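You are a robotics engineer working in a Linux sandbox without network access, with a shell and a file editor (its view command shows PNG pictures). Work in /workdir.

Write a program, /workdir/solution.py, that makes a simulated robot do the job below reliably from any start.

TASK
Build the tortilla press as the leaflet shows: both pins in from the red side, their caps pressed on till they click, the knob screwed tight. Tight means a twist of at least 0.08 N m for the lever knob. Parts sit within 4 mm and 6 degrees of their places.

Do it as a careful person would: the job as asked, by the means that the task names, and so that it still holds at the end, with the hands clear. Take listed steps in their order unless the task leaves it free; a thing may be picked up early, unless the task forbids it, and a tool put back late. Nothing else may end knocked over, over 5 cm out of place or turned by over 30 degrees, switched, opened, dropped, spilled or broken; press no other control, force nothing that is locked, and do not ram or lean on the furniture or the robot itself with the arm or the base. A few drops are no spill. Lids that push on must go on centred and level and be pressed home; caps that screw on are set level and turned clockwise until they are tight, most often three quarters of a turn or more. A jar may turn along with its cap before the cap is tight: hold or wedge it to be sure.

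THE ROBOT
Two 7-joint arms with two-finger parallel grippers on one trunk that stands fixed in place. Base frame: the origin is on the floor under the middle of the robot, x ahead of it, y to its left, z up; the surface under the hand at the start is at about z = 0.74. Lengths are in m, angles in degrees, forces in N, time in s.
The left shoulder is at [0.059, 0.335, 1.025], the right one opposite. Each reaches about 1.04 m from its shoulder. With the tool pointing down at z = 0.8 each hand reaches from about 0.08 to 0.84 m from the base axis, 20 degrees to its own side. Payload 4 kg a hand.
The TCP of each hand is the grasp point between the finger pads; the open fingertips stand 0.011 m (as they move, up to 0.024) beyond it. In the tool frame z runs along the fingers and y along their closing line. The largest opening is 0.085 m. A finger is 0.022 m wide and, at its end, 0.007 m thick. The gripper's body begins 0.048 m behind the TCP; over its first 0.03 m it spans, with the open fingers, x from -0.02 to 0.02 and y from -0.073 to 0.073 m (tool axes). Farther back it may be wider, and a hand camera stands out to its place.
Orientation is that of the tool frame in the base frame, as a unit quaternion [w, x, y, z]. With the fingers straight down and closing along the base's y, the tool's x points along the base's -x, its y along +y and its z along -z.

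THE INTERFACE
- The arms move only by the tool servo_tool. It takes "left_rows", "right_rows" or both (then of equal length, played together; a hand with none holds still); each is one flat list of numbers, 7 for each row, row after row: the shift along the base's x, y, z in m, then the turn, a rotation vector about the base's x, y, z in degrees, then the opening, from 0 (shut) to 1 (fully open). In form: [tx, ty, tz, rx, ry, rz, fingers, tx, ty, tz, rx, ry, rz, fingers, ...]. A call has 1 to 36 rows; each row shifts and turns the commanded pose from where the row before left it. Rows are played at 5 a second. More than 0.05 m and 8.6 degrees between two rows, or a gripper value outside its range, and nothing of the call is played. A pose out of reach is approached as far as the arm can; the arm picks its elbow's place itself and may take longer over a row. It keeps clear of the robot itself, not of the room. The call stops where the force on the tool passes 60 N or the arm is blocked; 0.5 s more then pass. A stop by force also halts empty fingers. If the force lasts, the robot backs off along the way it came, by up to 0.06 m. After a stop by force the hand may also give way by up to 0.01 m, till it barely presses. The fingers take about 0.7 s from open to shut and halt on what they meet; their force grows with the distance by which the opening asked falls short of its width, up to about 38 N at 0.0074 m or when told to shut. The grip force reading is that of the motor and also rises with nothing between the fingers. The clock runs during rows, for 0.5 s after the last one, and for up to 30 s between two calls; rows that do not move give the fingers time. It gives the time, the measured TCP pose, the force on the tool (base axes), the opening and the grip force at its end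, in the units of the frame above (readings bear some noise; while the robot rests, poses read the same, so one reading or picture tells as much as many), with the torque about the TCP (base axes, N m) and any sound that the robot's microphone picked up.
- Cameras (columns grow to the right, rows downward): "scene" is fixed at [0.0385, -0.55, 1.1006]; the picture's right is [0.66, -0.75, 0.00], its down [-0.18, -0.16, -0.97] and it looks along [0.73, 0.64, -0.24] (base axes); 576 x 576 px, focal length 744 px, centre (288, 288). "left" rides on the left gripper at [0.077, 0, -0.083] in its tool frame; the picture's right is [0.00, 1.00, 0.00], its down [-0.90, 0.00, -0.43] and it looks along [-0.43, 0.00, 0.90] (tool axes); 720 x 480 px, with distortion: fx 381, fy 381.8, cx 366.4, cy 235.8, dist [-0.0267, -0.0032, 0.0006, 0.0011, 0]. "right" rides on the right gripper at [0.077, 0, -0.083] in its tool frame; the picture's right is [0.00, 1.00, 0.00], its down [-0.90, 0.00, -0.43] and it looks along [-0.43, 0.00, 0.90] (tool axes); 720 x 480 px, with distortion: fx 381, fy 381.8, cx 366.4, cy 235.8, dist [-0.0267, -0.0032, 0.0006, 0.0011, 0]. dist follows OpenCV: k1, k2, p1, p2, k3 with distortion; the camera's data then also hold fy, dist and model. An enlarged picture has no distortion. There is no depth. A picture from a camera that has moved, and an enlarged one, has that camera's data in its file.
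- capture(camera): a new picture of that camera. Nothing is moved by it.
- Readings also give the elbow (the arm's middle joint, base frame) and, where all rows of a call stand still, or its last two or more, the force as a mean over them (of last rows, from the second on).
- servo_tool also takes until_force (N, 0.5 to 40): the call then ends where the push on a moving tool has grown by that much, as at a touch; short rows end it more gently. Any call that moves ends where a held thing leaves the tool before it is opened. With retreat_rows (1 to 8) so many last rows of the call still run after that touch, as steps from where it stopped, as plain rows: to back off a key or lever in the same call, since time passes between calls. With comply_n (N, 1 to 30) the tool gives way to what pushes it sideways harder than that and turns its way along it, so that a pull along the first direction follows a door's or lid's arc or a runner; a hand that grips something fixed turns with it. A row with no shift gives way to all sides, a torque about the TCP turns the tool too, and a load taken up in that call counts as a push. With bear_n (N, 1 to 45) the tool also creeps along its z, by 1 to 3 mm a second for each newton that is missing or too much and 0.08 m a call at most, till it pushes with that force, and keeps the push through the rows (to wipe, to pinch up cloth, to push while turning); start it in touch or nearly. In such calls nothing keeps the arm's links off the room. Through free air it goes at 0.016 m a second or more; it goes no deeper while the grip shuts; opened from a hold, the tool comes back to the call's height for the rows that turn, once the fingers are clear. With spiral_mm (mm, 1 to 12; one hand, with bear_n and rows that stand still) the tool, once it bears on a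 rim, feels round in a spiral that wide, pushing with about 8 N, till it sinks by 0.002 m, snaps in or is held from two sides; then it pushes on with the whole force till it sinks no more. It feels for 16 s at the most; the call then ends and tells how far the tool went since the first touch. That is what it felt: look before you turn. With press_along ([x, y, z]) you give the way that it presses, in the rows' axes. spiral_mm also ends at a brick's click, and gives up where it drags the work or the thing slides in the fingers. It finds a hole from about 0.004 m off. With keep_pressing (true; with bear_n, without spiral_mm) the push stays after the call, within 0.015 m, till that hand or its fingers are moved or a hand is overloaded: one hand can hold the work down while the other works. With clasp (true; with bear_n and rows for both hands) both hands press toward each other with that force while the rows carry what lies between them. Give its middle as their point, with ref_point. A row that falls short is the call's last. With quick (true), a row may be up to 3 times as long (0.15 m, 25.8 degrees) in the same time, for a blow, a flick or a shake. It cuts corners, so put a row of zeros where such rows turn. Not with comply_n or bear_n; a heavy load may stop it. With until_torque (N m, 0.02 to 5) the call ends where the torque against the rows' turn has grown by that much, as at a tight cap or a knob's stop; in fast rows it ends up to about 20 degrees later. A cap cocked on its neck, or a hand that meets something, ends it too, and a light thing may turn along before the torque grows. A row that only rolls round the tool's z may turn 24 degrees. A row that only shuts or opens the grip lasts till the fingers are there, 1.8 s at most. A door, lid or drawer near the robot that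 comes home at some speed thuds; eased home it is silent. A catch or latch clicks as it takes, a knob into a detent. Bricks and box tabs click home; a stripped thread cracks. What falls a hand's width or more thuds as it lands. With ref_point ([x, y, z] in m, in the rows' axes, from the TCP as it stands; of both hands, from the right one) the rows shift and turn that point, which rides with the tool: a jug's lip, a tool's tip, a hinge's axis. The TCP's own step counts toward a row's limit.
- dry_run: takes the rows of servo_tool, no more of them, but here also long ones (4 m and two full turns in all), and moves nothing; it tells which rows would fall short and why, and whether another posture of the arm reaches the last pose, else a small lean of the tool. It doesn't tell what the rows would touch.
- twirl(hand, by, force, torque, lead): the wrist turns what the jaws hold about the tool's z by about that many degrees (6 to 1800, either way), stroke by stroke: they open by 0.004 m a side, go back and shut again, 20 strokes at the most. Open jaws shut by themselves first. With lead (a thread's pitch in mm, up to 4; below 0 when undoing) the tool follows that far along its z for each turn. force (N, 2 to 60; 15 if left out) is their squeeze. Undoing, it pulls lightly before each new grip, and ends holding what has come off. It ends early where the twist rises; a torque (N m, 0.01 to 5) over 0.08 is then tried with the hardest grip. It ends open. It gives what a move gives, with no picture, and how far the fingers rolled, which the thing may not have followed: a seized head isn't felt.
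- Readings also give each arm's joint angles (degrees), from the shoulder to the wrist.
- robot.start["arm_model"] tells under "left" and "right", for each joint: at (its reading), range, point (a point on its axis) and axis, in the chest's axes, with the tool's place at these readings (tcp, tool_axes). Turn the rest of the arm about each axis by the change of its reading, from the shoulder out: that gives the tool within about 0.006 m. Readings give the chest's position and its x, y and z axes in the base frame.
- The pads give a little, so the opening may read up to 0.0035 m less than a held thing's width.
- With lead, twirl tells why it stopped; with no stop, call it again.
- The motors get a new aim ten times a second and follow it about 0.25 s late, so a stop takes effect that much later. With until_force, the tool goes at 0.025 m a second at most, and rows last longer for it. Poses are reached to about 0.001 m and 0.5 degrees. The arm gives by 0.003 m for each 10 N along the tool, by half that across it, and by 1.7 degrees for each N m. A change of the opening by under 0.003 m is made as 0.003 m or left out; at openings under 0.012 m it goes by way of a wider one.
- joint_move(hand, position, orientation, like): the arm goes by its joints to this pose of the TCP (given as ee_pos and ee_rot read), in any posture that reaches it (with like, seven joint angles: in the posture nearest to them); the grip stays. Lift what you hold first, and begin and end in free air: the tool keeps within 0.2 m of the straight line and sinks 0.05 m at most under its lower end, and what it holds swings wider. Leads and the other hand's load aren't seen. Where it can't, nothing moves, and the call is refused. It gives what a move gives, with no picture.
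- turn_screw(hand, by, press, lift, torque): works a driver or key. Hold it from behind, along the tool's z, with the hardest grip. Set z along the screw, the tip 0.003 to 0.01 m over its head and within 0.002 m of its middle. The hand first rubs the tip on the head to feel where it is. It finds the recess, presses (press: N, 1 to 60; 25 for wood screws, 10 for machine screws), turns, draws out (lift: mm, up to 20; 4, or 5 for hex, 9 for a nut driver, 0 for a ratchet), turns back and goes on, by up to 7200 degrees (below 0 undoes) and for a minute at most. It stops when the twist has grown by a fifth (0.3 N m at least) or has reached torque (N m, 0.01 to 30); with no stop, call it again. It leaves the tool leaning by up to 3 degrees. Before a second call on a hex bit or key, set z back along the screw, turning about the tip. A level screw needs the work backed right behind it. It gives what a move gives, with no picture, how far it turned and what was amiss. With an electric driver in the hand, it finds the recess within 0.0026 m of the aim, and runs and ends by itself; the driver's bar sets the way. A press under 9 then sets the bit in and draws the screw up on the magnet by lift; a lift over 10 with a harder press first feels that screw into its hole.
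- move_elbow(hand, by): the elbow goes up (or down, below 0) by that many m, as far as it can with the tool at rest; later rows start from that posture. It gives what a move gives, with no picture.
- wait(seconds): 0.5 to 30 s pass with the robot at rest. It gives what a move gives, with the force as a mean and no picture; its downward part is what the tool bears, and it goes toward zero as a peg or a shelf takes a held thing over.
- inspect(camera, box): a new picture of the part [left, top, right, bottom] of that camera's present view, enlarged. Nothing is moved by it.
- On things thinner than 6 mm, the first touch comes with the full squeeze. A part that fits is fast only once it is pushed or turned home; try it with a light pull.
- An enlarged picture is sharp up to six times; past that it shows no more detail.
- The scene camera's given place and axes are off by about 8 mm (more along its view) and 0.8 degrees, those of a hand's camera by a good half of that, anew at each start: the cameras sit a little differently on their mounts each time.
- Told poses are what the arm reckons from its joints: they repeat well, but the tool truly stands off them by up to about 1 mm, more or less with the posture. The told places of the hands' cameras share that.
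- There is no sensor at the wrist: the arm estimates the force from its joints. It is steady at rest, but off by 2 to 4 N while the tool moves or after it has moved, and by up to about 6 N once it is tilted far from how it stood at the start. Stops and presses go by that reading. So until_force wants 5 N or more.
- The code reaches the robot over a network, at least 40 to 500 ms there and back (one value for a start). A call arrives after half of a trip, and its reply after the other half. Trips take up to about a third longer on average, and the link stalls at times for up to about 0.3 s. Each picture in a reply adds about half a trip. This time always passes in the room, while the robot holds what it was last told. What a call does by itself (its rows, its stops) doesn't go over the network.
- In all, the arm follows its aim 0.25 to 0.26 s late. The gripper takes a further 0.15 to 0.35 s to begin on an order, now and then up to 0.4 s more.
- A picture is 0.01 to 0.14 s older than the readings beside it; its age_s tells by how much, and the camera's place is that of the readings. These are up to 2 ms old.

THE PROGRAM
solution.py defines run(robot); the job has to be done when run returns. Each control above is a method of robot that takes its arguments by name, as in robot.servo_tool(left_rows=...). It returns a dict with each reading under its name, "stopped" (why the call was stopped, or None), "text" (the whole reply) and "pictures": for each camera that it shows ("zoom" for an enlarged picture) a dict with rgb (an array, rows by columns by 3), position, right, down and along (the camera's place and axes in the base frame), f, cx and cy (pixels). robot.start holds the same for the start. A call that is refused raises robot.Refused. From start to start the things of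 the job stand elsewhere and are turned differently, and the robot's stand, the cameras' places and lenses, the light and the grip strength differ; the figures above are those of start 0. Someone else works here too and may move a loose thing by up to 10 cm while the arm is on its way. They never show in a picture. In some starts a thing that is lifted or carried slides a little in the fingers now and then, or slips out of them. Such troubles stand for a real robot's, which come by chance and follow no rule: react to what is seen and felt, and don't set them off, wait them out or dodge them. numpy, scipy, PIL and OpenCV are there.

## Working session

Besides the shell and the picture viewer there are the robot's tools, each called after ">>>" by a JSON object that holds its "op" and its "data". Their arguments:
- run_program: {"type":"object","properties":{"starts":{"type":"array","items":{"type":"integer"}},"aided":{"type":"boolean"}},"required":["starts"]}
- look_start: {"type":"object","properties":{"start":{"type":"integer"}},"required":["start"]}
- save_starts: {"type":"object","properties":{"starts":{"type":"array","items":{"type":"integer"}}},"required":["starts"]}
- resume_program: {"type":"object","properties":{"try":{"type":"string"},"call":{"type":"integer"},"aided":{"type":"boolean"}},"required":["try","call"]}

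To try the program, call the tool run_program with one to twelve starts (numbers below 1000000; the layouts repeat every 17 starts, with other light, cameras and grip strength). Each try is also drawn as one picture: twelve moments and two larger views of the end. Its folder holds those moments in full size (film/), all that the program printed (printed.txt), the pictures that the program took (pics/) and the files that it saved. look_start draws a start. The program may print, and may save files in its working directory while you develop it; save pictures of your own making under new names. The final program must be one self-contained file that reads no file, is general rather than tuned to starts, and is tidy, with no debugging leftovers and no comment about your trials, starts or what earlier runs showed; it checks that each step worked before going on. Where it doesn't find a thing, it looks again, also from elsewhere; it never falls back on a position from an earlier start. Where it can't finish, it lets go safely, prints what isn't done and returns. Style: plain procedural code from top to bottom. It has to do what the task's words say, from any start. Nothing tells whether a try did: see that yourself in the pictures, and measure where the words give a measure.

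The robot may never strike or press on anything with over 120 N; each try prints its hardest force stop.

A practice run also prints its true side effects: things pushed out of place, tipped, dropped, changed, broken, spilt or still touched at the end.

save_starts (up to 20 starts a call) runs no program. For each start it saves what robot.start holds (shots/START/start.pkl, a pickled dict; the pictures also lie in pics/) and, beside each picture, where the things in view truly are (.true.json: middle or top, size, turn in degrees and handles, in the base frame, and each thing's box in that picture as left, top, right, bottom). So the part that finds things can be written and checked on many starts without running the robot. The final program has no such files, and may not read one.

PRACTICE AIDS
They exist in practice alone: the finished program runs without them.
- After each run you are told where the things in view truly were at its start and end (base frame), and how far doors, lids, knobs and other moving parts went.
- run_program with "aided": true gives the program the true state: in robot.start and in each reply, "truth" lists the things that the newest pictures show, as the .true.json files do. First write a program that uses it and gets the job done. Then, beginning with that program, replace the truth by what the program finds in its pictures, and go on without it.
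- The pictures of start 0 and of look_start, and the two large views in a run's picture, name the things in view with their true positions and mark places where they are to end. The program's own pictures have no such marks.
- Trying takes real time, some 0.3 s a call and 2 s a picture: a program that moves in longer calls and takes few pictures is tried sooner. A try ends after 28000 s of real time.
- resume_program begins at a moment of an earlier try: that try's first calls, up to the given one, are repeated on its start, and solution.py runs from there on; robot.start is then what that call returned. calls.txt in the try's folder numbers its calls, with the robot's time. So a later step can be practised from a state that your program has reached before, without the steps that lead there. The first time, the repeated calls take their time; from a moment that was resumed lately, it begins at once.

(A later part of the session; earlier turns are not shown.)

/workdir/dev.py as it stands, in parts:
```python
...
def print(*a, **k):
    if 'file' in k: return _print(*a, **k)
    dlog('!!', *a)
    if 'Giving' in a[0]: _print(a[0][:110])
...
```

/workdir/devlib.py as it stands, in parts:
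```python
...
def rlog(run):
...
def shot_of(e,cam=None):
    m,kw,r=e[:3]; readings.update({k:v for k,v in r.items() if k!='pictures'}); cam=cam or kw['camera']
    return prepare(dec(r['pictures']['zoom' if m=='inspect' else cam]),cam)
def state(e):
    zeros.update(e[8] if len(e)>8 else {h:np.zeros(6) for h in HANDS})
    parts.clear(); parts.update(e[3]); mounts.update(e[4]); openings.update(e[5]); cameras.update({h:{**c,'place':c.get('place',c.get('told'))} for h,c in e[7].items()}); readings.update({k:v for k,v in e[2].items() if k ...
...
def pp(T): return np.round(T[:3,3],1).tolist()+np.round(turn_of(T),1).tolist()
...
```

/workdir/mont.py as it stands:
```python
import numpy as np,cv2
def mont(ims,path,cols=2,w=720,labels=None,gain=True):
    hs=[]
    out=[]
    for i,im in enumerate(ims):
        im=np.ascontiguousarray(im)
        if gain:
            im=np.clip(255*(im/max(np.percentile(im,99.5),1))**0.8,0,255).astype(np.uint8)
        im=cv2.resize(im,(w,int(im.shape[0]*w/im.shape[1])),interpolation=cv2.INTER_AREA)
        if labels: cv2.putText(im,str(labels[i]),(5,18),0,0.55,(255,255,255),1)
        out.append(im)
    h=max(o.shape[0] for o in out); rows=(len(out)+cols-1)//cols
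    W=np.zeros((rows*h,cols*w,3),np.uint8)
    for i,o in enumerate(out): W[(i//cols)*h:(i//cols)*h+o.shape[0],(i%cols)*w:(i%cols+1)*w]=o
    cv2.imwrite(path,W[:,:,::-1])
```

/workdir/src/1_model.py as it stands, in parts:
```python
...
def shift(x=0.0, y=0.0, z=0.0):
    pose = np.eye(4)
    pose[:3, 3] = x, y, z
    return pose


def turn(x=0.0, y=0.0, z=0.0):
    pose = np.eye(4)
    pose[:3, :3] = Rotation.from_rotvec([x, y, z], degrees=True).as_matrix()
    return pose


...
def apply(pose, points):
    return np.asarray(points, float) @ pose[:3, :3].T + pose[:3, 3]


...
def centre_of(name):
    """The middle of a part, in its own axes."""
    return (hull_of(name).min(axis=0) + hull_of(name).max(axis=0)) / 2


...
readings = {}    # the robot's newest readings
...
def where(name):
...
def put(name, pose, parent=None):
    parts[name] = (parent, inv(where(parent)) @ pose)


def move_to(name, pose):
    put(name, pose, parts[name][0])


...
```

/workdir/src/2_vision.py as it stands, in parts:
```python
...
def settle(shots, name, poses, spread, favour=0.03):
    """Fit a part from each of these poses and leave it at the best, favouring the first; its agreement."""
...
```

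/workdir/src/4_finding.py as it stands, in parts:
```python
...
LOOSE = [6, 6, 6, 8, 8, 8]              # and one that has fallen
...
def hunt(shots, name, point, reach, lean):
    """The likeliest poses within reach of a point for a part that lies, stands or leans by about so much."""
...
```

```bash
cd /workdir && cat src/6_steps.py; cat dev.py rs.py devlib.py build.sh ev.sh v.py
```

```text
# ---------------------------------------------------------------- taking and putting down

def feel(robot, hand, goal, limit=7):
    """Go gently to a pose until something is in the way; how far it still is."""
    left = norm(difference(tool(hand), goal)[:3])
    for _ in range(4):
        before, stopped = left, go(robot, hand, goal, stride=5, until_force=limit)['stopped']
        left = norm(difference(tool(hand), goal)[:3])
        if not stopped or before - left < 1.5:
            break
    return left


def take(robot, name, move):
    """Grip a part, looking at it on the way down and again before the fingers close."""
    hand, size = move['hand'], move['size']
    widest = size + (0.35 if kind(name) == 'cap' else 1.4)    # a cap's cradle is hardly wider than the cap
    for shy in (0, 1.5):
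        grip = move['start'] @ shift(z=-shy)
        openings[hand] = size + move['slack']
        arrive(robot, hand, drawn_back(where(name) @ grip, 50))
        if not still_there([look(robot, hand, corners_of(name, margin=25))], name):
            raise Moved(f'the {name} is not where it was')
        go(robot, hand, drawn_back(where(name) @ grip, 38))
        blocked = feel(robot, hand, where(name) @ grip) > 3
        if not still_there([look(robot, hand)], name) or blocked or miss(hand, where(name) @ grip) > 5:
            continue
        if miss(hand, where(name) @ grip) > 1:
            go(robot, hand, where(name) @ grip)
        open_to(robot, hand, 0)
        if size - 2.5 < width(hand) < widest:
            put(name, tool(hand) @ shift(z=shy) @ inv(move['end']), hand)
            return
        open_to(robot, hand, size + move['slack'])
    barred.append((hand, where(name) @ grip))
    raise Trouble(f'the {name} cannot be gripped that way')


def let_go(robot, name, parent):
    hand = parts[name][0]
    put(name, where(name), parent)
    roomy = gap(hand_bodies(hand, tool(hand), width(hand) + SLACK), standing(but={name: None})) > 0
    open_to(robot, hand, width(hand) + (SLACK if roomy else TIGHT + 1))
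    go(robot, hand, drawn_back(tool(hand), 45), stride=15)


def set_aside(robot, name, pose):
    """Set a held part down on a flat top, in this pose."""
    hand = parts[name][0]
    arrive(robot, hand, raised(pose @ inv(parts[name][1]), 30))
    measure_held([look(robot, hand)], name)
    go(robot, hand, raised(pose @ inv(parts[name][1]), 16), stride=10)
    feel(robot, hand, raised(pose @ inv(parts[name][1]), -1), limit=6)
    let_go(robot, name, None)


def free_hands(robot):
    """Put down what is held, in the press or on a flat top, and lift both hands clear."""
    for hand in HANDS:
        name = load(hand)
        if not name:
            go(robot, hand, raised(tool(hand), 30), stride=15)
        elif engaged(name):
            let_go(robot, name, carrier_of(name))
        else:
            grip = [{'hand': hand, 'size': round(width(hand)), 'pose': inv(parts[name][1])}]
            options = [(cost + hold[0] + angle_between(hold[2], tool(hand)) / 30, hold[2] @ parts[name][1])
                       for cost, pose in stopovers(name) for hold in holds(name, pose, grip).values()]
            if options:
                set_aside(robot, name, min(options, key=lambda option: option[0])[1])
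            else:
                feel(robot, hand, raised(tool(hand), BOARD - 8 - corners_of(name)[:, 2].min()), limit=6)
                let_go(robot, name, None)


# ---------------------------------------------------------------- lining a part up with the press

# From which sides the other hand watches, the best first.
WATCH = {'short post': (60, 40, 80), 'tall post': (60, 40, 80), 'plate': (55, 35, 75), 'lever': (45, 25, 65),
         'pin': (60, 75, 45), 'cap': (80, 70, 90), 'knob': (50, 30, 70)}


def goal_for(name, out=0.0):
    """The tool pose that has a held part this far out of its place; the plate keeps off the short posts."""
    aside = shift(*where('base')[:3, 1] * (-5 if name == 'plate' and out > 5 else 0))
    return aside @ way_out(name, out) @ place_of(name) @ inv(parts[name][1])


def how_far_out(name):
    return where('base')[:3, :3] @ WAYS[kind(name)][0] @ (where(name) - place_of(name))[:3, 3]


def engaged(name):
    """Whether a part is already in the press, in line with its place."""
    out, place = how_far_out(name), place_of(name)
    aside = norm((way_out(name, -out) @ where(name) - place)[:3, 3])
    if name in ('plate', 'lever'):
        return -3 < out < WAYS[name][1] - 4 and aside < 15 and angle_between(where(name), place) < 5
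    return -4 < out < WAYS[kind(name)][1] - 3 and aside < 5 and where(name)[:3, 2] @ place[:3, 2] > 0.98


def region(name):
    """The stretch of the press where a part goes in."""
    return np.vstack([corners_of(name, place_of(name), 22), corners_of(name, margin=8)])


def watch(robot, name, observer, skip=0):
    """Send the free hand to where it sees a part go in."""
    keep_clear = [goal_for(name, out) for out in (WAYS[kind(name)][2], 0)] if parts[name][0] in HANDS else []
    poses = list(viewpoints(observer, region(name).mean(axis=0), WATCH[kind(name)], keep_clear))
    if not poses:
        raise Trouble(f'there is no place from which to watch the {name}')
    openings[observer] = 85
    if miss(observer, poses[skip % len(poses)]) > 12:
        travel(robot, observer, poses[skip % len(poses)])


def measure(robot, name, whole=False):
    """Measure a held part against the press, with both cameras and from another side if need be."""
    hand = parts[name][0]
    observer = other_hand(hand)
    for attempt in range(4):
        if attempt:
            watch(robot, name, observer, attempt)
        if (whole or attempt) and not track([look(robot, observer)], 'base', far=attempt > 0):
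            continue
        shots = [look(robot, eye, region(name)) for eye in (hand, observer)]
        if track(shots[1:], 'base') and measure_held(shots, name):
            fit(shots, {**with_riders('base', [3, 3, 1.2, 0.15, 0.15, 1]), name: held_leeway(name)})
            return
    raise Trouble(f'the {name} is not seen against the press')


def line_up(robot, name, attempt):
    """Bring a held part just before its place, measuring it at two halts on the way."""
    hand, (_, mouth, halt) = parts[name][0], WAYS[kind(name)]
    if miss(hand, goal_for(name, halt)) > 4:
        arrive(robot, hand, goal_for(name, halt))
    watch(robot, name, other_hand(hand), attempt // 2)
    measure(robot, name, whole=True)
    for _ in range(3):
        if gap(bodies([(goal_for(name), hand_shape(round(width(hand))))]), standing(but=as_drawn())) < -4:
            raise Trouble(f'the {name} has slid too far in the fingers')
        route = [goal_for(name, out) for out in (halt - 4, mouth + 10)]
        check(play(robot, {hand: steps_along(hand, route, stride=10)}, rest=1))
        measure(robot, name)
        if miss(hand, goal_for(name, mouth + 10)) < 3:
            break
    # After a miss the aim is shifted a little, to one side and then to the other.
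    aside = where('base')[:3, :3] @ np.cross(WAYS[kind(name)][0], (0, 1, 0)) * (0, 0, 0.8, -0.8, 1.5, -1.5)[attempt]
    put(name, shift(*aside) @ where(name), hand)
    go(robot, hand, goal_for(name, mouth + 3.5))


# ---------------------------------------------------------------- putting a part in

def set_down(robot, name):
    """Lower a post, the plate or the lever into its place; whether it went in."""
    hand = parts[name][0]
    stages = {'plate': (8, 4, 1, -1), 'lever': (1, -1)}.get(name, (-1,))
    if all(feel(robot, hand, goal_for(name, out)) < 3 for out in stages if out < how_far_out(name) + 2):
        return True
    measure(robot, name)
    return engaged(name)


def push_pin(robot, name):
    """Push a pin through in stages, watching that it gains on the press; whether it got there."""
    hand = parts[name][0]
    for out in (62, 47, 23, 1):
        for _ in range(2):
            if how_far_out(name) > out + 2.5:
                feel(robot, hand, goal_for(name, out), limit=9)
                track([look(robot, other_hand(hand), region(name))], 'base')
        if how_far_out(name) > out + 2.5:
            return False
    return True


def snapped(reply):
    return 'snap' in reply['text'] or 'click' in reply['text']


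def press_cap(robot, name):
    """Back the pin's head with the other hand's fingertips and press the cap on; whether it clicked."""
    hand = parts[name][0]
    backer, axis = other_hand(hand), where('base')[:3, 0]
    backing = place_of(name.replace('cap', 'pin')) @ inv(ALONG_X) @ shift(-14) @ aim(68) @ shift(-9, 0, -24)
    openings[backer] = 0
    arrive(robot, backer, shift(*-14 * axis) @ backing)
    feel(robot, backer, shift(*-axis) @ backing)
    lines, unloaded = {side: tool(side) for side in HANDS}, force(hand)
    ordered, most = {side: np.zeros(6) for side in HANDS}, 0.9 * readings[hand + '_grip_force']
    for _ in range(45):
        # The arms give under the load, so each step also leads both hands back to their lines.
        steps = {side: difference(tool(side), lines[side]) for side in HANDS}
        steps[hand][:3] -= axis * (axis @ steps[hand][:3] + 2)
        reply = play(robot, {side: [steps[side]] for side in HANDS})
        ordered = {side: ordered[side] + steps[side] for side in HANDS}
        clicked = snapped(reply)
        if clicked or reply['stopped'] or axis @ (force(hand) - unloaded) > most or how_far_out(name) < -8:
            break
    if not reply['stopped']:
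        strain = {side: ordered[side] - difference(lines[side], tool(side)) for side in HANDS}
        clicked |= snapped(play(robot, {side: [-strain[side] / 6] * 6 for side in HANDS}))
    go(robot, backer, shift(*-25 * axis) @ tool(backer))
    return clicked


def screw_knob(robot, name):
    """Set the knob on the stud and turn it until the twist rises twice running; whether it stands on the stud."""
    hand = parts[name][0]
    if feel(robot, hand, goal_for(name), limit=6) > 9.5:
        return False
    over = raised(place_of(name), 3) @ grips(name)[0]['pose']
    over = turned(over, [heading(tool(hand)) - heading(over)])[0]
    opening, rises = width(hand) + SLACK, 0
    put(name, where(name), 'lever')
    open_to(robot, hand, opening)
    go(robot, hand, over)
    for _ in range(12):
        reply = heed(robot.twirl(hand=hand, by=360, force=20, torque=0.15, lead=1))
        rises = rises + 1 if 'twist' in (reply['stopped'] or '') else 0
        openings[hand] = opening
        go(robot, hand, over)
        if rises > 1 and reply['fingers rolled'] < 60:
            move_to(name, place_of(name))
            return True
        if reply['stopped'] and not rises:
            break
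    raise Trouble('the knob does not get tight')


def put_in(robot, name):
    """Put a held part into its place, let it go and measure how it sits."""
    hand = parts[name][0]
    insert = {'pin': push_pin, 'cap': press_cap, 'knob': screw_knob}.get(kind(name), set_down)
    for attempt in range(6):
        if attempt or not engaged(name):
            line_up(robot, name, attempt)
        else:
            watch(robot, name, other_hand(hand))
        if insert(robot, name):
            break
        check(go(robot, hand, goal_for(name, WAYS[kind(name)][2]), stride=8))
    else:
        raise Trouble(f'the {name} does not go in')
    fastened.append(name)
    if load(hand):
        let_go(robot, name, carrier_of(name))
    else:
        go(robot, hand, raised(tool(hand), 45), stride=15)
    for attempt in range(3):
        if attempt or kind(name) == 'cap':
            watch(robot, name, other_hand(hand), attempt)
        shots = [look(robot, eye, region(name)) for eye in (hand, other_hand(hand))]
        if track(shots, 'base') and still_there(shots, name, place_of(name)):
            return
    raise Moved(f'the {name} is not seen on the press')


def is_done(name, tolerance):
    """Whether a part is in its place: a cap or the knob made fast, a hole in line with those of the posts."""
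    distance = apart(name, where(name), place_of(name))
    if kind(name) in ('cap', 'knob'):
        return name in fastened and distance < 9
    if name in ('plate', 'lever'):
        hole = apply(inv(PLACES[name]) @ PLACES['pin 1' if name == 'plate' else 'pin 2'], (0, 0, 30))
        if abs(where('base')[:3, 1] @ (apply(where(name), hole) - apply(place_of(name), hole))) > tolerance:
            return False
    return distance < 2.5 + tolerance


# ---------------------------------------------------------------- the job

ORDER = ('short post 1', 'short post 2', 'tall post 1', 'tall post 2', 'plate', 'pin 1', 'cap 1',
         'lever', 'pin 2', 'cap 2', 'knob')
HINGED = {'cap 1': 'plate', 'knob': 'lever'}    # after which step a hinged part is straightened


def persist(step, *arguments, times=2):
    """Take a step, and take it afresh after trouble."""
    for _ in range(times - 1):
        try:
            return step(*arguments)
        except Trouble as trouble:
            print(f'Trying again, as {trouble}.')
    return step(*arguments)


def advance(robot, name, move):
    """Take a part and put it into its place, or down where it can be taken in a better way."""
    take(robot, name, move)
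    if move['stopover'] is not None or not engaged(name):
        check(go(robot, move['hand'], raised(tool(move['hand']), 24), stride=8))
    if move['stopover'] is None:
        put_in(robot, name)
    else:
        set_aside(robot, name, move['stopover'])
        if not still_there([look(robot, move['hand'])], name):
            raise Moved(f'the {name} does not rest as it was put down')


def recover(robot, name):
    persist(free_hands, robot, times=3)
    find_again(robot, name)


def mount(robot, name):
    """Bring a part into its place and see that it sits there, starting afresh after any trouble."""
    barred.clear()
    for attempt in range(10):
        move_to(name, squared(name, where(name)))
        move = plan(name)
        try:
            advance(robot, name, move)
        except Trouble as trouble:
            print(f'Starting afresh, as {trouble}.')
            persist(recover, robot, name)
        if is_done(name, 1 + 0.1 * attempt):
            put(name, where(name), carrier_of(name))
            mounted.append(name)
            return
    raise Trouble(f'the {name} could not be mounted')


def askew(robot, name):
    """Look at the whole press; the level move that would bring a part to its place, and how far its ends would go."""
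    shots = look_round(robot, apply(where('base'), (0, 0, 30)), corners_of('base', margin=30))
    if not (track(shots, 'base', far=True) and still_there(shots, name, place_of(name))):
        raise Trouble(f'the {name} is not seen on the press')
    level = shift(*where(name)[:2, 3], place_of(name)[2, 3]) @ turn(z=heading(where(name)))
    return place_of(name) @ inv(level), apart(name, level, place_of(name))


def straighten(robot, name):
    """A hinged part has play on its pin: while it lies askew, take hold of it and lead it to its place."""
    if any(load(hand) for hand in HANDS):
        free_hands(robot)
    for allowed in (2, 2.3, 2.6, 3):
        correction, distance = askew(robot, name)
        if distance < allowed:
            return
        move = plan(name)
        if move['stopover'] is not None:
            break
        take(robot, name, move)
        feel(robot, move['hand'], correction @ tool(move['hand']))
        let_go(robot, name, 'base')
    if askew(robot, name)[1] > 4:
        print(f'The {name} stays askew.')


def withdraw(robot):
    free_hands(robot)
    for hand in HANDS:
        park(robot, hand)


def run(robot):
    try:
        wake(robot)
        persist(survey, robot, times=3)
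        for name in ORDER:
            mount(robot, name)
            if name in HINGED:
                persist(straighten, robot, HINGED[name], times=3)
    except (Trouble, robot.Refused) as trouble:
        print(f'Giving up, as {trouble}. Not done: {", ".join(ORDER[len(mounted):])}.')
    try:
        persist(withdraw, robot, times=3)
    except (Trouble, robot.Refused) as trouble:
        print(f'The hands are not clear, as {trouble}.')


# ======== development wrapper
import pickle as _pk, time as _tm
_logf = open('dev.txt', 'w')
def dlog(*a): print(*a, file=_logf, flush=True)
class Rec:
    def __init__(s, robot):
        s.r = robot; s.start = robot.start; s.Refused = robot.Refused; s.f = open('log.pkl', 'wb'); s.n = 0
        s.dump('start', {}, robot.start)
    def dump(s, m, kw, rep):
        r = dict(rep); r['pictures'] = {k: {**p, 'rgb': cv2.imencode('.jpg', p['rgb'], [1, 97, cv2.IMWRITE_JPEG_SAMPLING_FACTOR, cv2.IMWRITE_JPEG_SAMPLING_FACTOR_444])[1]} for k, p in rep.get('pictures', {}).items()}
        _pk.dump((m, kw, r, dict(parts), dict(mounts), dict(openings), s.n, dict(cameras), dict(zeros)), s.f); s.f.flush()
    def __getattr__(s, m):
        def call(**kw):
            hand = next((h for h in HANDS if load(h) and h + '_rows' in kw), None)
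            if m == 'servo_tool' and hand and s.left_to_go is not None and len(kw) == 1:
                rows = np.reshape(kw[hand + '_rows'], (-1, 7)); gone = np.cumsum(norm(rows[:, :3], axis=1)) * 1000
                if gone[-1] < s.left_to_go: s.left_to_go -= gone[-1]
                else:
                    k = int(np.argmax(gone >= s.left_to_go)); s.left_to_go = None
                    if load(hand) == 'lever' and 'ROLL' in globals():
                        sg = s.dice.choice([-1, 1]); s.r.servo_tool(**{hand + '_rows': [0, 0, .005, 0, 7.5 * sg, 0, 0] * 9})
                        rows = np.array([[0, 0, 0, 0, 0, 0, 1.]] * 4); k = 0; s.r.servo_tool(**{hand + '_rows': rows.ravel().tolist()}); s.r.servo_tool(**{hand + '_rows': [0, 0, .01, 0, -7.5 * sg, 0, 1] * 9})
                    rows[k:, 6] = (width(hand) + 8) / 85; rows = np.vstack([rows[:k + 3], [[0] * 6 + [rows[-1, 6]]] * 2])[:36]
                    dlog('  INJECTED DROP'); s.r.servo_tool(**{hand + '_rows': rows.ravel().tolist()})
                    kw = {hand + '_rows': [0.0] * 7}
            try: rep = getattr(s.r, m)(**kw)
            except s.Refused as e: dlog('  REFUSED', m, str(e)[:200]); raise
            s.n += 1; s.dump(m, kw, rep)
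            ex = [l for l in rep['text'].split('\n') if not l.startswith(('left_', 'right_', 'clock', 'chest', 'left joints', 'right joints'))]
            if m in ('servo_tool', 'twirl', 'joint_move'):
                hs = [h for h in HANDS if h + '_rows' in kw or kw.get('hand') == h]
                dlog(f'  [{s.n}] {rep["clock"]:.0f}s', *[f'{h[0]} {np.round(np.array(rep[h+"_ee_pos"])*1000,1).tolist()} F{rep[h+"_contact_force"]} w{rep[h+"_grip_width"]*1000:.1f}' + (f' q{np.round(rep[h+"_joint angles"]).astype(int).tolist()}' if m == 'joint_move' or len(kw.get(h + '_rows', ())) > 70 else '') for h in hs], *[e[:150] for e in ex if not e.startswith(('truth','true'))])
            else: dlog(f'  [{s.n}] {m} {kw.get("camera","")}')
            return rep
        return call
def pp(T): return np.round(T[:3,3],1).tolist()+np.round(turn_of(T),1).tolist()
def _wrap(fn, show):
    f = globals()[fn]
    def g(*a, **k):
        r = f(*a, **k); show(r, *a, **k); return r
    globals()[fn] = g
def _rel(n):
    p, T = parts[n]
    if p in HANDS: return 'inhand', pp(_seat.get(n, np.eye(4)) @ T)
    if p in ('base', 'lever'): return 'off', pp(inv(PLACES[n]) @ T)
    return 'at', pp(where(n))
_seat = {}
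def _plan(r, n):
    _seat[n] = r['end']
    dlog('    plan', n, r['hand'], r['size'], 'pick', pp(where(n) @ r['start'])[:3], 'z', np.round((where(n) @ r['start'])[:3, 2], 2), 'to', 'PLACE' if r['stopover'] is None else pp(r['stopover']),
         'z', np.round(((place_of(n) if r['stopover'] is None else r['stopover']) @ r['end'])[:3, 2], 2))
_wrap('plan', _plan)
_wrap('calibrate', lambda r, robot, shots: dlog('    calibrated', pp(where('base')), {h: (pp(mounts[h]), zeros[h].round(2).tolist()) for h in HANDS}))
_wrap('settle', lambda r, shots, n, *a, **k: dlog('    settle', n, round(r, 2), *_rel(n)))
_wrap('feel', lambda r, *a, **k: dlog('    feel left', round(r, 1)))
_wrap('hunt', lambda r, shots, n, p, reach, lean: dlog('    hunt', n, reach, lean, len(r), 'cpu', round(_tm.process_time())))
_wrap('confirm', lambda r, robot, n: dlog('    confirm', n, r, *_rel(n), 'zaxis', np.round(where(n)[:3, 2], 2)))
_wrap('askew', lambda r, robot, n: dlog('    askew', n, round(r[1], 1), *_rel(n)))
_wrap('is_done', lambda r, n, t: dlog('    is_done', n, r))
_wrap('measure', lambda r, robot, n, **k: dlog('    joint', n, *_rel(n), 'base', pp(where('base'))))
_print = print
def print(*a, **k):
    if 'file' in k: return _print(*a, **k)
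    dlog('!!', *a)
    if 'Giving' in a[0]: _print(a[0][:110])
_find_again = find_again
def find_again(robot, name):
    try: _find_again(robot, name)
    except Trouble as t:
        if 'not found again' in str(t) and 'DROPS' in globals(): raise RuntimeError(str(t))
        raise
_mount = mount
def mount(robot, name):
    dlog('== mount', name, 'after call', robot.n)
    robot.left_to_go = None
    if name in globals().get('DROPS', ()) and robot.dice.random() < DROPS[name]:
        robot.left_to_go = 26 + robot.dice.random() ** 2 * (norm(middle_of(name) - apply(place_of(name), centre_of(name))) + 60)
        if 'ROLL' in globals(): robot.left_to_go = 30 if name == 'lever' else 40 + robot.dice.random() * 180
    try: _mount(robot, name)
    except (Trouble, RuntimeError) as t:
        if 'ROLL' not in globals(): raise
        dlog('!! FAILED', name, t); free_hands(robot)
_run = run
def run(robot):
    robot = Rec(robot)
    robot.dice = np.random.default_rng(int(abs(robot.start['left_ee_pos'][0]) * 1e4 + (0 if 'RESUME' in globals() else robot.start['pictures']['left']['rgb'].sum() % 9973)))
    robot.left_to_go = None
    try:
        if 'RESUME' in globals(): resumed(robot)
        else: _run(robot)
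    except Exception:
        import traceback; dlog(traceback.format_exc()); _print(traceback.format_exc()[-90:])
    dlog('== end', robot.n, 'cpu', round(_tm.process_time()))
def _log(d):
    L = []
    with open(f'/workdir/runs/{d}/log.pkl', 'rb') as f:
        while True:
            try: L.append(_pk.load(f))
            except EOFError: return L
def restore(robot, d, n, cal=None, ahead=1):
    L = _log(d); C = _log(cal) if cal else L
    e = [e for e in L if e[6] == n + ahead][0]; c = C[60]
    for h in HANDS:
        m = L[0][2]['arm_model'][h]; arms[h] = list(zip((np.array(m['point']) + L[0][2]['chest position']) * 1000, np.array(m['axis']), m['at']))[:6]
    parts.update(e[3]); mounts.update(c[4]); zeros.update(c[8]); openings.update([e for e in L if e[6] == n][0][5]); cameras.update(c[7]); robot.n = n
    for x in L:
        if x[6] <= n: readings.update({k: v for k, v in x[2].items() if k != 'pictures'})
    heed(robot.wait(seconds=0.5))
RESUME = 1
def resumed(robot):
    if robot.start['right_grip_width'] < 0.005:
        restore(robot, '030_start48', 166, '031_start48'); k = 5
        recover(robot, 'pin 1')
    else:
        restore(robot, '029_start50', 253, '031_start50'); k = 7
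    mounted[:] = ORDER[:k]; fastened[:] = ORDER[:k]
    mount(robot, ORDER[k])
import pickle,glob,time,json,sys
for _f in sorted(glob.glob('/workdir/src/[0-9]_*.py')): exec(compile(open(_f).read(),_f,'exec'))
from mont import mont
_prepare=prepare
def prepare(pic,hand):
    s=_prepare(pic,hand); s['rgb']=undist(pic); return s
def undist(p):
    if p.get('dist') is None: return p['rgb']
    K=np.array([[p['f'],0,p['cx']-.5],[0,p['fy'],p['cy']-.5],[0,0,1]]); return cv2.undistort(p['rgb'],K,np.array(p['dist'],float))
def rlog(run):
    d=glob.glob(f'/workdir/runs/{run}*')[0]; out=[]
    with open(d+'/log.pkl','rb') as f:
        while True:
            try: out.append(pickle.load(f))
            except EOFError: break
    R={}; joints.cache_clear()
    for h in HANDS:
        s0=out[0][2] if 'arm_model' in out[0][2] else pickle.load(open('/workdir/shots/0/start.pkl','rb'))
        m=s0['arm_model'][h]; arms[h]=list(zip((np.array(m['point'])+s0['chest position'])*1000,np.array(m['axis']),m['at']))[:6]
        zeros[h]=np.zeros(6)
    for e in out:
        R.update({k:v for k,v in e[2].items() if k.startswith(('left_','right_','clock'))}); e[2].update(R)
    return out
def dec(p): return {**p,'rgb':cv2.imdecode(p['rgb'],1)}
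def shot_of(e,cam=None):
    m,kw,r=e[:3]; readings.update({k:v for k,v in r.items() if k!='pictures'}); cam=cam or kw['camera']
    return prepare(dec(r['pictures']['zoom' if m=='inspect' else cam]),cam)
def state(e):
    zeros.update(e[8] if len(e)>8 else {h:np.zeros(6) for h in HANDS})
    parts.clear(); parts.update(e[3]); mounts.update(e[4]); openings.update(e[5]); cameras.update({h:{**c,'place':c.get('place',c.get('told'))} for h,c in e[7].items()}); readings.update({k:v for k,v in e[2].items() if k!='pictures'})
def init_cams(L):
    for hand in HANDS:
        s=shot_of(L[0],hand); mounts[hand]=np.eye(4)
        cameras[hand]={'hand':hand,'lens':s['lens'],'size':s['size'],'jitter':np.eye(4),'place':inv(tool(hand))@s['place']}
def draw(s,names=None,hands=False):
    im=s['rgb']; im=np.clip(255*(im/np.percentile(im,99.5))**.8,0,255).astype(np.uint8)
    sol=screens(s,{n:where(n) for n in parts})
    for n in names or parts:
        P,D,sp,c=samples(s,n,where(n),sol)
        for u in project(s,P)[0]:
            if abs(u).max()<3000: cv2.circle(im,(int(round(u[0])),int(round(u[1]))),1,(0,0,255),-1)
    if hands:
        for h,(T,f) in s['hands'].items():
            for c in f['corners']:
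                u,z=project(s,apply(T,c))
                if z.min()>10: cv2.polylines(im,[cv2.convexHull(u.astype(np.int32))],True,(0,255,0),1)
    return im
def pp(T): return np.round(T[:3,3],1).tolist()+np.round(turn_of(T),1).tolist()
def nominal(x=710,y=70,a=0):
    parts.clear(); B=shift(x,y,774)@turn(z=a); put('base',B); put('holder',B@shift(-30,-250,-26))
    for n,T in SEATS.items(): parts[n]=('holder',T)
    put('plate',B@shift(15,240,-26)); put('lever',B@shift(-120,211.7,-26)); put('knob',B@shift(-130,-115,-26))
def crop(s,point,half=40,z=6,names=None):
    u=project(s,np.array(point,float))[0].astype(int); o=np.maximum(u-half,0)
    im=s['rgb'][o[1]:o[1]+2*half,o[0]:o[0]+2*half]
    if min(im.shape[:2])<5: return np.zeros((2*half*z,2*half*z,3),np.uint8)
    im=np.clip(255*(im/max(np.percentile(im,99.5),1))**.8,0,255).astype(np.uint8)
    im=cv2.resize(im,None,fx=z,fy=z,interpolation=cv2.INTER_CUBIC); sol=screens(s,{n:where(n) for n in parts})
    for n in names or parts:
        for q in (project(s,samples(s,n,where(n),sol)[0])[0]-o+.5)*z:
            if abs(q).max()<5000: cv2.circle(im,(int(q[0]),int(q[1])),2,(0,0,255),-1)
    return im
cd /workdir; cat src/[0-9]_*.py > solution.py; for f in "$@"; do cat $f >> solution.py; done; python -m py_compile solution.py
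for d in runs/$1*; do echo "--- $d"; grep -n "^!!\|INJECT\|Traceback\|== end\|confirm\|plan .*to \[" $d/dev.txt | cut -c1-${2:-170} | head -${3:-40}; done
"""v.py run n1 n2 ... : pictures at these calls with the model as it stood after being processed"""
from devlib import *
L=rlog(sys.argv[1]); by={e[6]:i for i,e in enumerate(L)}; ims=[]
for n in sys.argv[2:]:
    i=by[int(n)]; j=i+1
    while j<len(L)-1 and L[j][0] in('capture','inspect'): j+=1
    state(L[min(j,len(L)-1)]); s=shot_of(L[i]); ims.append(draw(s))
mont(ims,'pics/m0.png',cols=2,w=720,gain=False,labels=sys.argv[2:])
```

```bash
cd /workdir && sed -n 1,90p runs/033_start50/dev.txt | cut -c1-200
```

```text
  [254] wait 
== mount lever after call 254
    plan lever left 22 pick [604.6, 232.0, 778.1] z [-0.01 -0.42 -0.91] to PLACE z [-0.01 -0.42 -0.91]
  [255] 499s l [604.2, 232.6, 827.8] F[0.8, 1.3, -2.5] w33.9
  [256] capture left
    settle lever 0.48 at [599.9, 271.9, 747.8, 0.0, -0.0, -2.0]
!! Starting afresh, as the lever is not where it was.
  [257] 502s l [604.2, 232.8, 858.1] F[1.5, 1.5, -0.8] w33.9
  [258] 503s r [603.7, -76.9, 934.5] F[1.8, 0.7, 0.3] w85.2
  [259] 505s r [604.0, -77.1, 999.6] F[1.7, 2.2, 1.4] w85.2
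  [260] 510s r [420.2, -500.2, 1000.6] F[1.2, 1.4, 1.1] w85.2 q[-52, 1, -12, 123, -32, 36, 62]
  [261] 511s r [419.9, -499.2, 999.6] F[1.1, 1.1, 1.9] w85.2
  [262] 514s l [604.2, 232.5, 999.9] F[0.3, 0.7, -1.4] w85.2
  [263] 519s l [520.8, 273.3, 1000.0] F[-0.3, -0.9, -1.2] w85.2 q[-21, 10, -36, 116, 25, 30, -31]
  [264] 521s l [520.4, 273.3, 954.1] F[0.6, 0.2, 0.3] w85.2
  [265] capture left
  [266] 523s l [519.4, 273.9, 999.0] F[0.9, 1.3, 0.3] w85.2
  [267] 530s l [548.0, 430.8, 1000.1] F[0.6, 1.8, -1.5] w85.2 q[-76, 78, -95, 83, 24, 69, 69]
  [268] 532s l [548.0, 430.0, 886.3] F[1.7, 1.5, -1.8] w85.2
  [269] capture left
  [270] 534s l [548.2, 429.5, 999.7] F[-0.3, 1.4, -0.9] w85.2
  [271] 539s l [419.8, 500.4, 1000.1] F[0.1, -0.2, -0.4] w85.2 q[-54, 1, -14, 123, -33, 36, 63]
  [272] 541s l [420.2, 499.2, 999.0] F[-0.9, 1.4, -0.5] w85.2
  [273] 542s r [419.9, -499.2, 999.6] F[1.3, 1.6, 1.8] w85.2
  [274] 547s r [491.6, 137.1, 1000.2] F[2.4, 1.6, 2.7] w85.2 q[32, 29, -17, 122, -2, -36, 10]
  [275] 549s r [491.9, 136.2, 867.8] F[1.4, 0.9, 2.7] w85.2
  [276] capture right
    settle base 0.83 at [719.3, 58.5, 773.9, -0.0, -0.0, -1.9]
    settle base 0.82 at [719.3, 58.5, 774.0, 0.0, -0.0, -1.7]
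    settle holder 0.0 at [681.2, -189.5, 748.0, -0.0, -0.0, -2.1]
    settle holder 0.0 at [681.0, -189.4, 748.0, -0.0, -0.0, -2.2]
    settle holder 0.44 at [640.2, -147.8, 748.0, 0.0, -0.0, -0.9]
    settle lever 0.36 at [719.9, 75.3, 821.8, 0.5, 6.1, -0.6]
    hunt lever 60 0 0 cpu 12
    hunt lever 60 12 6 cpu 20
    settle lever 0.42 at [585.6, 332.1, 887.1, 66.0, -86.8, -54.8]
    hunt lever 60 25 8 cpu 28
    settle lever 0.32 at [605.7, 195.0, 799.6, -10.4, 161.6, -3.2]
    hunt lever 180 0 5 cpu 76
    settle lever 0.7 at [584.9, 175.7, 760.8, 129.3, -2.2, 123.2]
  [277] 581s r [492.1, 135.9, 999.9] F[0.7, 1.2, 2.1] w85.2
  [278] 586s r [420.0, -500.1, 1000.3] F[1.3, 1.5, 1.5] w85.2 q[-44, 1, -5, 124, -33, 36, 64]
  [279] 587s r [420.2, -499.1, 1000.0] F[1.4, 1.2, 1.6] w85.2
  [280] 592s l [517.3, 174.0, 946.4] F[-0.1, 2.2, 0.7] w85.2 q[15, 16, -14, 117, 42, 26, -63]
  [281] inspect left
  [282] 594s l [516.6, 173.5, 999.6] F[0.6, 0.8, -0.1] w85.2
  [283] 602s l [545.5, 332.5, 999.8] F[0.2, 1.8, -1.9] w85.2 q[-71, 60, -74, 97, -5, 50, 89]
  [284] 604s l [545.2, 331.8, 878.4] F[0.3, 1.8, -0.2] w85.2
  [285] capture left
  [286] 606s l [544.9, 331.1, 1000.1] F[1.3, 1.3, -1.7] w85.2
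  [287] 610s l [419.7, 500.4, 1000.1] F[0.6, 1.5, 1.0] w85.2 q[-53, 2, -13, 123, -32, 37, 62]
  [288] 612s l [419.9, 499.3, 999.3] F[1.9, 0.9, -1.0] w85.2
  [289] 614s r [420.3, -499.3, 999.7] F[0.8, 0.6, 1.1] w85.2
  [290] 618s r [489.2, 38.6, 1000.4] F[1.8, 0.2, 2.6] w85.2 q[-1, 30, -43, 132, 3, -38, 21]
  [291] 621s r [488.5, 37.9, 859.4] F[1.2, 1.1, 3.2] w85.2
  [292] inspect right
    settle lever 0.73 at [585.2, 176.0, 760.1, 128.6, -2.2, 123.7]
    hunt lever 18 0 6 cpu 83
    settle lever 0.76 at [609.1, 174.8, 759.5, -123.4, 1.9, 128.7]
    settle lever 0.69 at [609.0, 175.1, 759.8, -126.0, 2.4, 126.4]
    confirm lever True at [609.1, 174.8, 759.5, -123.4, 1.9, 128.7] zaxis [-1.    0.04  0.04]
    is_done lever False
    plan lever right 24 pick [599.3, 213.6, 780.1] z [-0.02  0.51 -0.86] to [612.0, 95.7, 878.4, 84.9, -35.2, -35.2] z [ 0.61 -0.61 -0.5 ]
  [293] 634s r [488.1, 37.9, 999.4] F[1.7, 1.0, 1.2] w36.0
  [294] 640s r [588.0, 200.0, 1000.6] F[1.0, 0.2, 0.5] w36.0 q[29, 54, -20, 38, -9, 70, 50]
  [295] 643s r [600.9, 213.5, 829.4] F[1.5, 1.2, -0.3] w36.0
  [296] capture right
    settle lever 0.7 at [608.2, 175.6, 759.6, -123.4, 1.8, 128.7]
  [297] 644s r [598.6, 214.4, 817.8] F[2.2, 1.4, 0.4] w36.0
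  [298] 647s r [597.8, 214.6, 778.7] F[2.0, 1.6, 1.6] w36.0
    feel left 1.0
  [299] capture right
    settle lever 0.74 at [608.1, 175.2, 759.6, -123.4, 1.9, 128.7]
  [300] 648s r [597.7, 213.5, 778.9] F[1.9, 1.6, 1.3] w36.0
  [301] 650s r [597.5, 213.9, 779.3] F[1.6, 1.7, 1.5] w21.9
  [302] 652s r [597.9, 214.3, 803.3] F[1.0, 0.8, -1.3] w21.9
  [303] 654s r [587.3, 203.3, 997.6] F[0.8, 0.7, -1.8] w21.9
  REFUSED joint_move it found no way there; nothing moved
  [304] 656s r [580.0, 166.2, 998.4] F[-0.4, 1.1, 0.0] w21.9 q[44, 67, -4, 2, 5, 104, 58] right hand out of reach, approached as far as the arm can: row 5 (row 5: joint 4 at its end (1 is at the shoul
  [305] 658s r [579.3, 161.2, 997.2] F[0.3, 1.3, -0.5] w21.9 q[45, 67, -2, 2, 7, 105, 59] right hand out of reach, approached as far as the arm can: row 1 (row 1: joint 4 at its end (1 is at the shoul
  [306] 660s r [547.0, 128.9, 999.1] F[1.7, 2.1, -1.2] w21.9
  [307] 662s r [569.1, 84.6, 1000.1] F[-0.8, -0.5, 0.1] w21.9 q[72, 65, 34, 39, 29, 91, 80]
  [308] 665s r [588.8, 100.8, 869.0] F[-0.6, 0.4, -0.5] w21.9 q[69, 77, 31, 34, 28, 87, 73]
  [309] capture right
    settle lever 0.76 inhand [-0.7, -2.6, 0.1, 0.1, 0.0, 2.0]
  [310] 668s r [588.4, 100.9, 858.7] F[-0.9, 0.1, 0.5] w21.9
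  [311] 669s r [588.2, 101.3, 841.8] F[-0.1, 0.2, 1.1] w21.9
    feel left 0.6
  [312] 670s r [588.2, 101.5, 841.9] F[-0.6, 0.4, 1.7] w34.5
  [313] 672s r [588.4, 102.0, 887.0] F[-0.5, 0.2, 0.7] w33.9
```

```bash
cd /workdir && cat > t_l.py <<'E'
from devlib import *
L=rlog('033_start50'); by={e[6]:e for e in L}
state(by[293]); 
shots=[]
for n in (281,285,292):
    readings.update({k:v for k,v in by[n][2].items() if k!='pictures'})
    shots.append(shot_of(by[n]))
put('lever',where('lever'))
w=where('lever'); point=apply(w,shift(0,0,12)[:3,3])
print(pp(w))
for flip in (0,180):
  for roll in (0,90,180,270):
    p=w@shift(z=12)@turn(z=flip)@turn(y=roll)@shift(z=-12)
    t=time.time(); s=settle(shots,'lever',[p],LOOSE,favour=0)
    print(flip,roll,round(s,2),pp(where('lever')),np.round(where('lever')[:3,2],2),round(time.time()-t,2))
move_to('lever',w)
c=hunt(shots,'lever',apply(w,centre_of('lever')),18,0)
for p in c: print(pp(p),np.round(p[:3,2],2),np.round(p[:3,1],2))
E
python t_l.py
```

```text
[609.1, 174.8, 759.5, -123.4, 1.9, 128.7]
0 0 0.73 [609.2, 175.1, 759.2, -123.9, 2.4, 128.6] [-1.    0.04  0.04] 0.05
0 90 0.83 [596.5, 175.5, 771.0, -179.9, 3.2, 2.5] [-0.03  0.   -1.  ] 0.05
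0 180 0.73 [585.2, 176.0, 760.2, 128.5, -2.3, 123.8] [ 1.   -0.04 -0.04] 0.05
0 270 0.8 [595.8, 175.5, 747.0, 2.6, -0.1, 178.0] [ 0.03 -0.    1.  ] 0.04
180 0 0.65 [609.1, 175.1, 759.5, -1.6, -87.6, -1.7] [-1.    0.04  0.04] 0.05
180 90 0.95 [595.9, 175.5, 746.9, 0.1, 1.5, -2.0] [ 0.03 -0.    1.  ] 0.05
180 180 0.66 [585.2, 175.9, 760.5, 1.7, 92.3, -1.6] [ 1.   -0.04 -0.04] 0.05
180 270 0.96 [596.5, 175.5, 770.9, -3.1, -178.5, -0.1] [-0.03  0.   -1.  ] 0.04
[609.0, 175.9, 757.6, -121.3, 2.0, 131.3] [-1.    0.03  0.08] [-0.03 -1.    0.  ]
[585.1, 177.1, 759.3, 126.9, -1.8, 125.1] [ 1.   -0.04 -0.01] [-0.04 -1.    0.01]
[597.2, 175.6, 748.0, 0.3, -0.4, -2.6] [-0.01 -0.    1.  ] [0.05 1.   0.  ]
[607.1, 174.7, 761.5, -124.8, 4.4, 128.4] [-1.    0.05  0.03] [-0.05 -1.    0.02]
```

```bash
cd /workdir; cat drops.py; grep -l "ROLL" -r . --include=*.py | head; grep -c "plan lever.* to \[" runs/*/dev.txt | grep -v ":0"
```

```text
ORDER = ('short post 1', 'short post 2', 'tall post 1', 'tall post 2', 'plate', 'lever')
DROPS = {n: 1 for n in ORDER}
ROLL = True
./drops.py
./solution.py
./dev.py
./runs/022_start4/solution.py
./runs/022_start8/solution.py
./runs/030_start48/solution.py
./runs/031_start48/solution.py
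./runs/025_start38/solution.py
./runs/031_start35/solution.py
./runs/024_start29/solution.py
runs/033_start50/dev.txt:2
```

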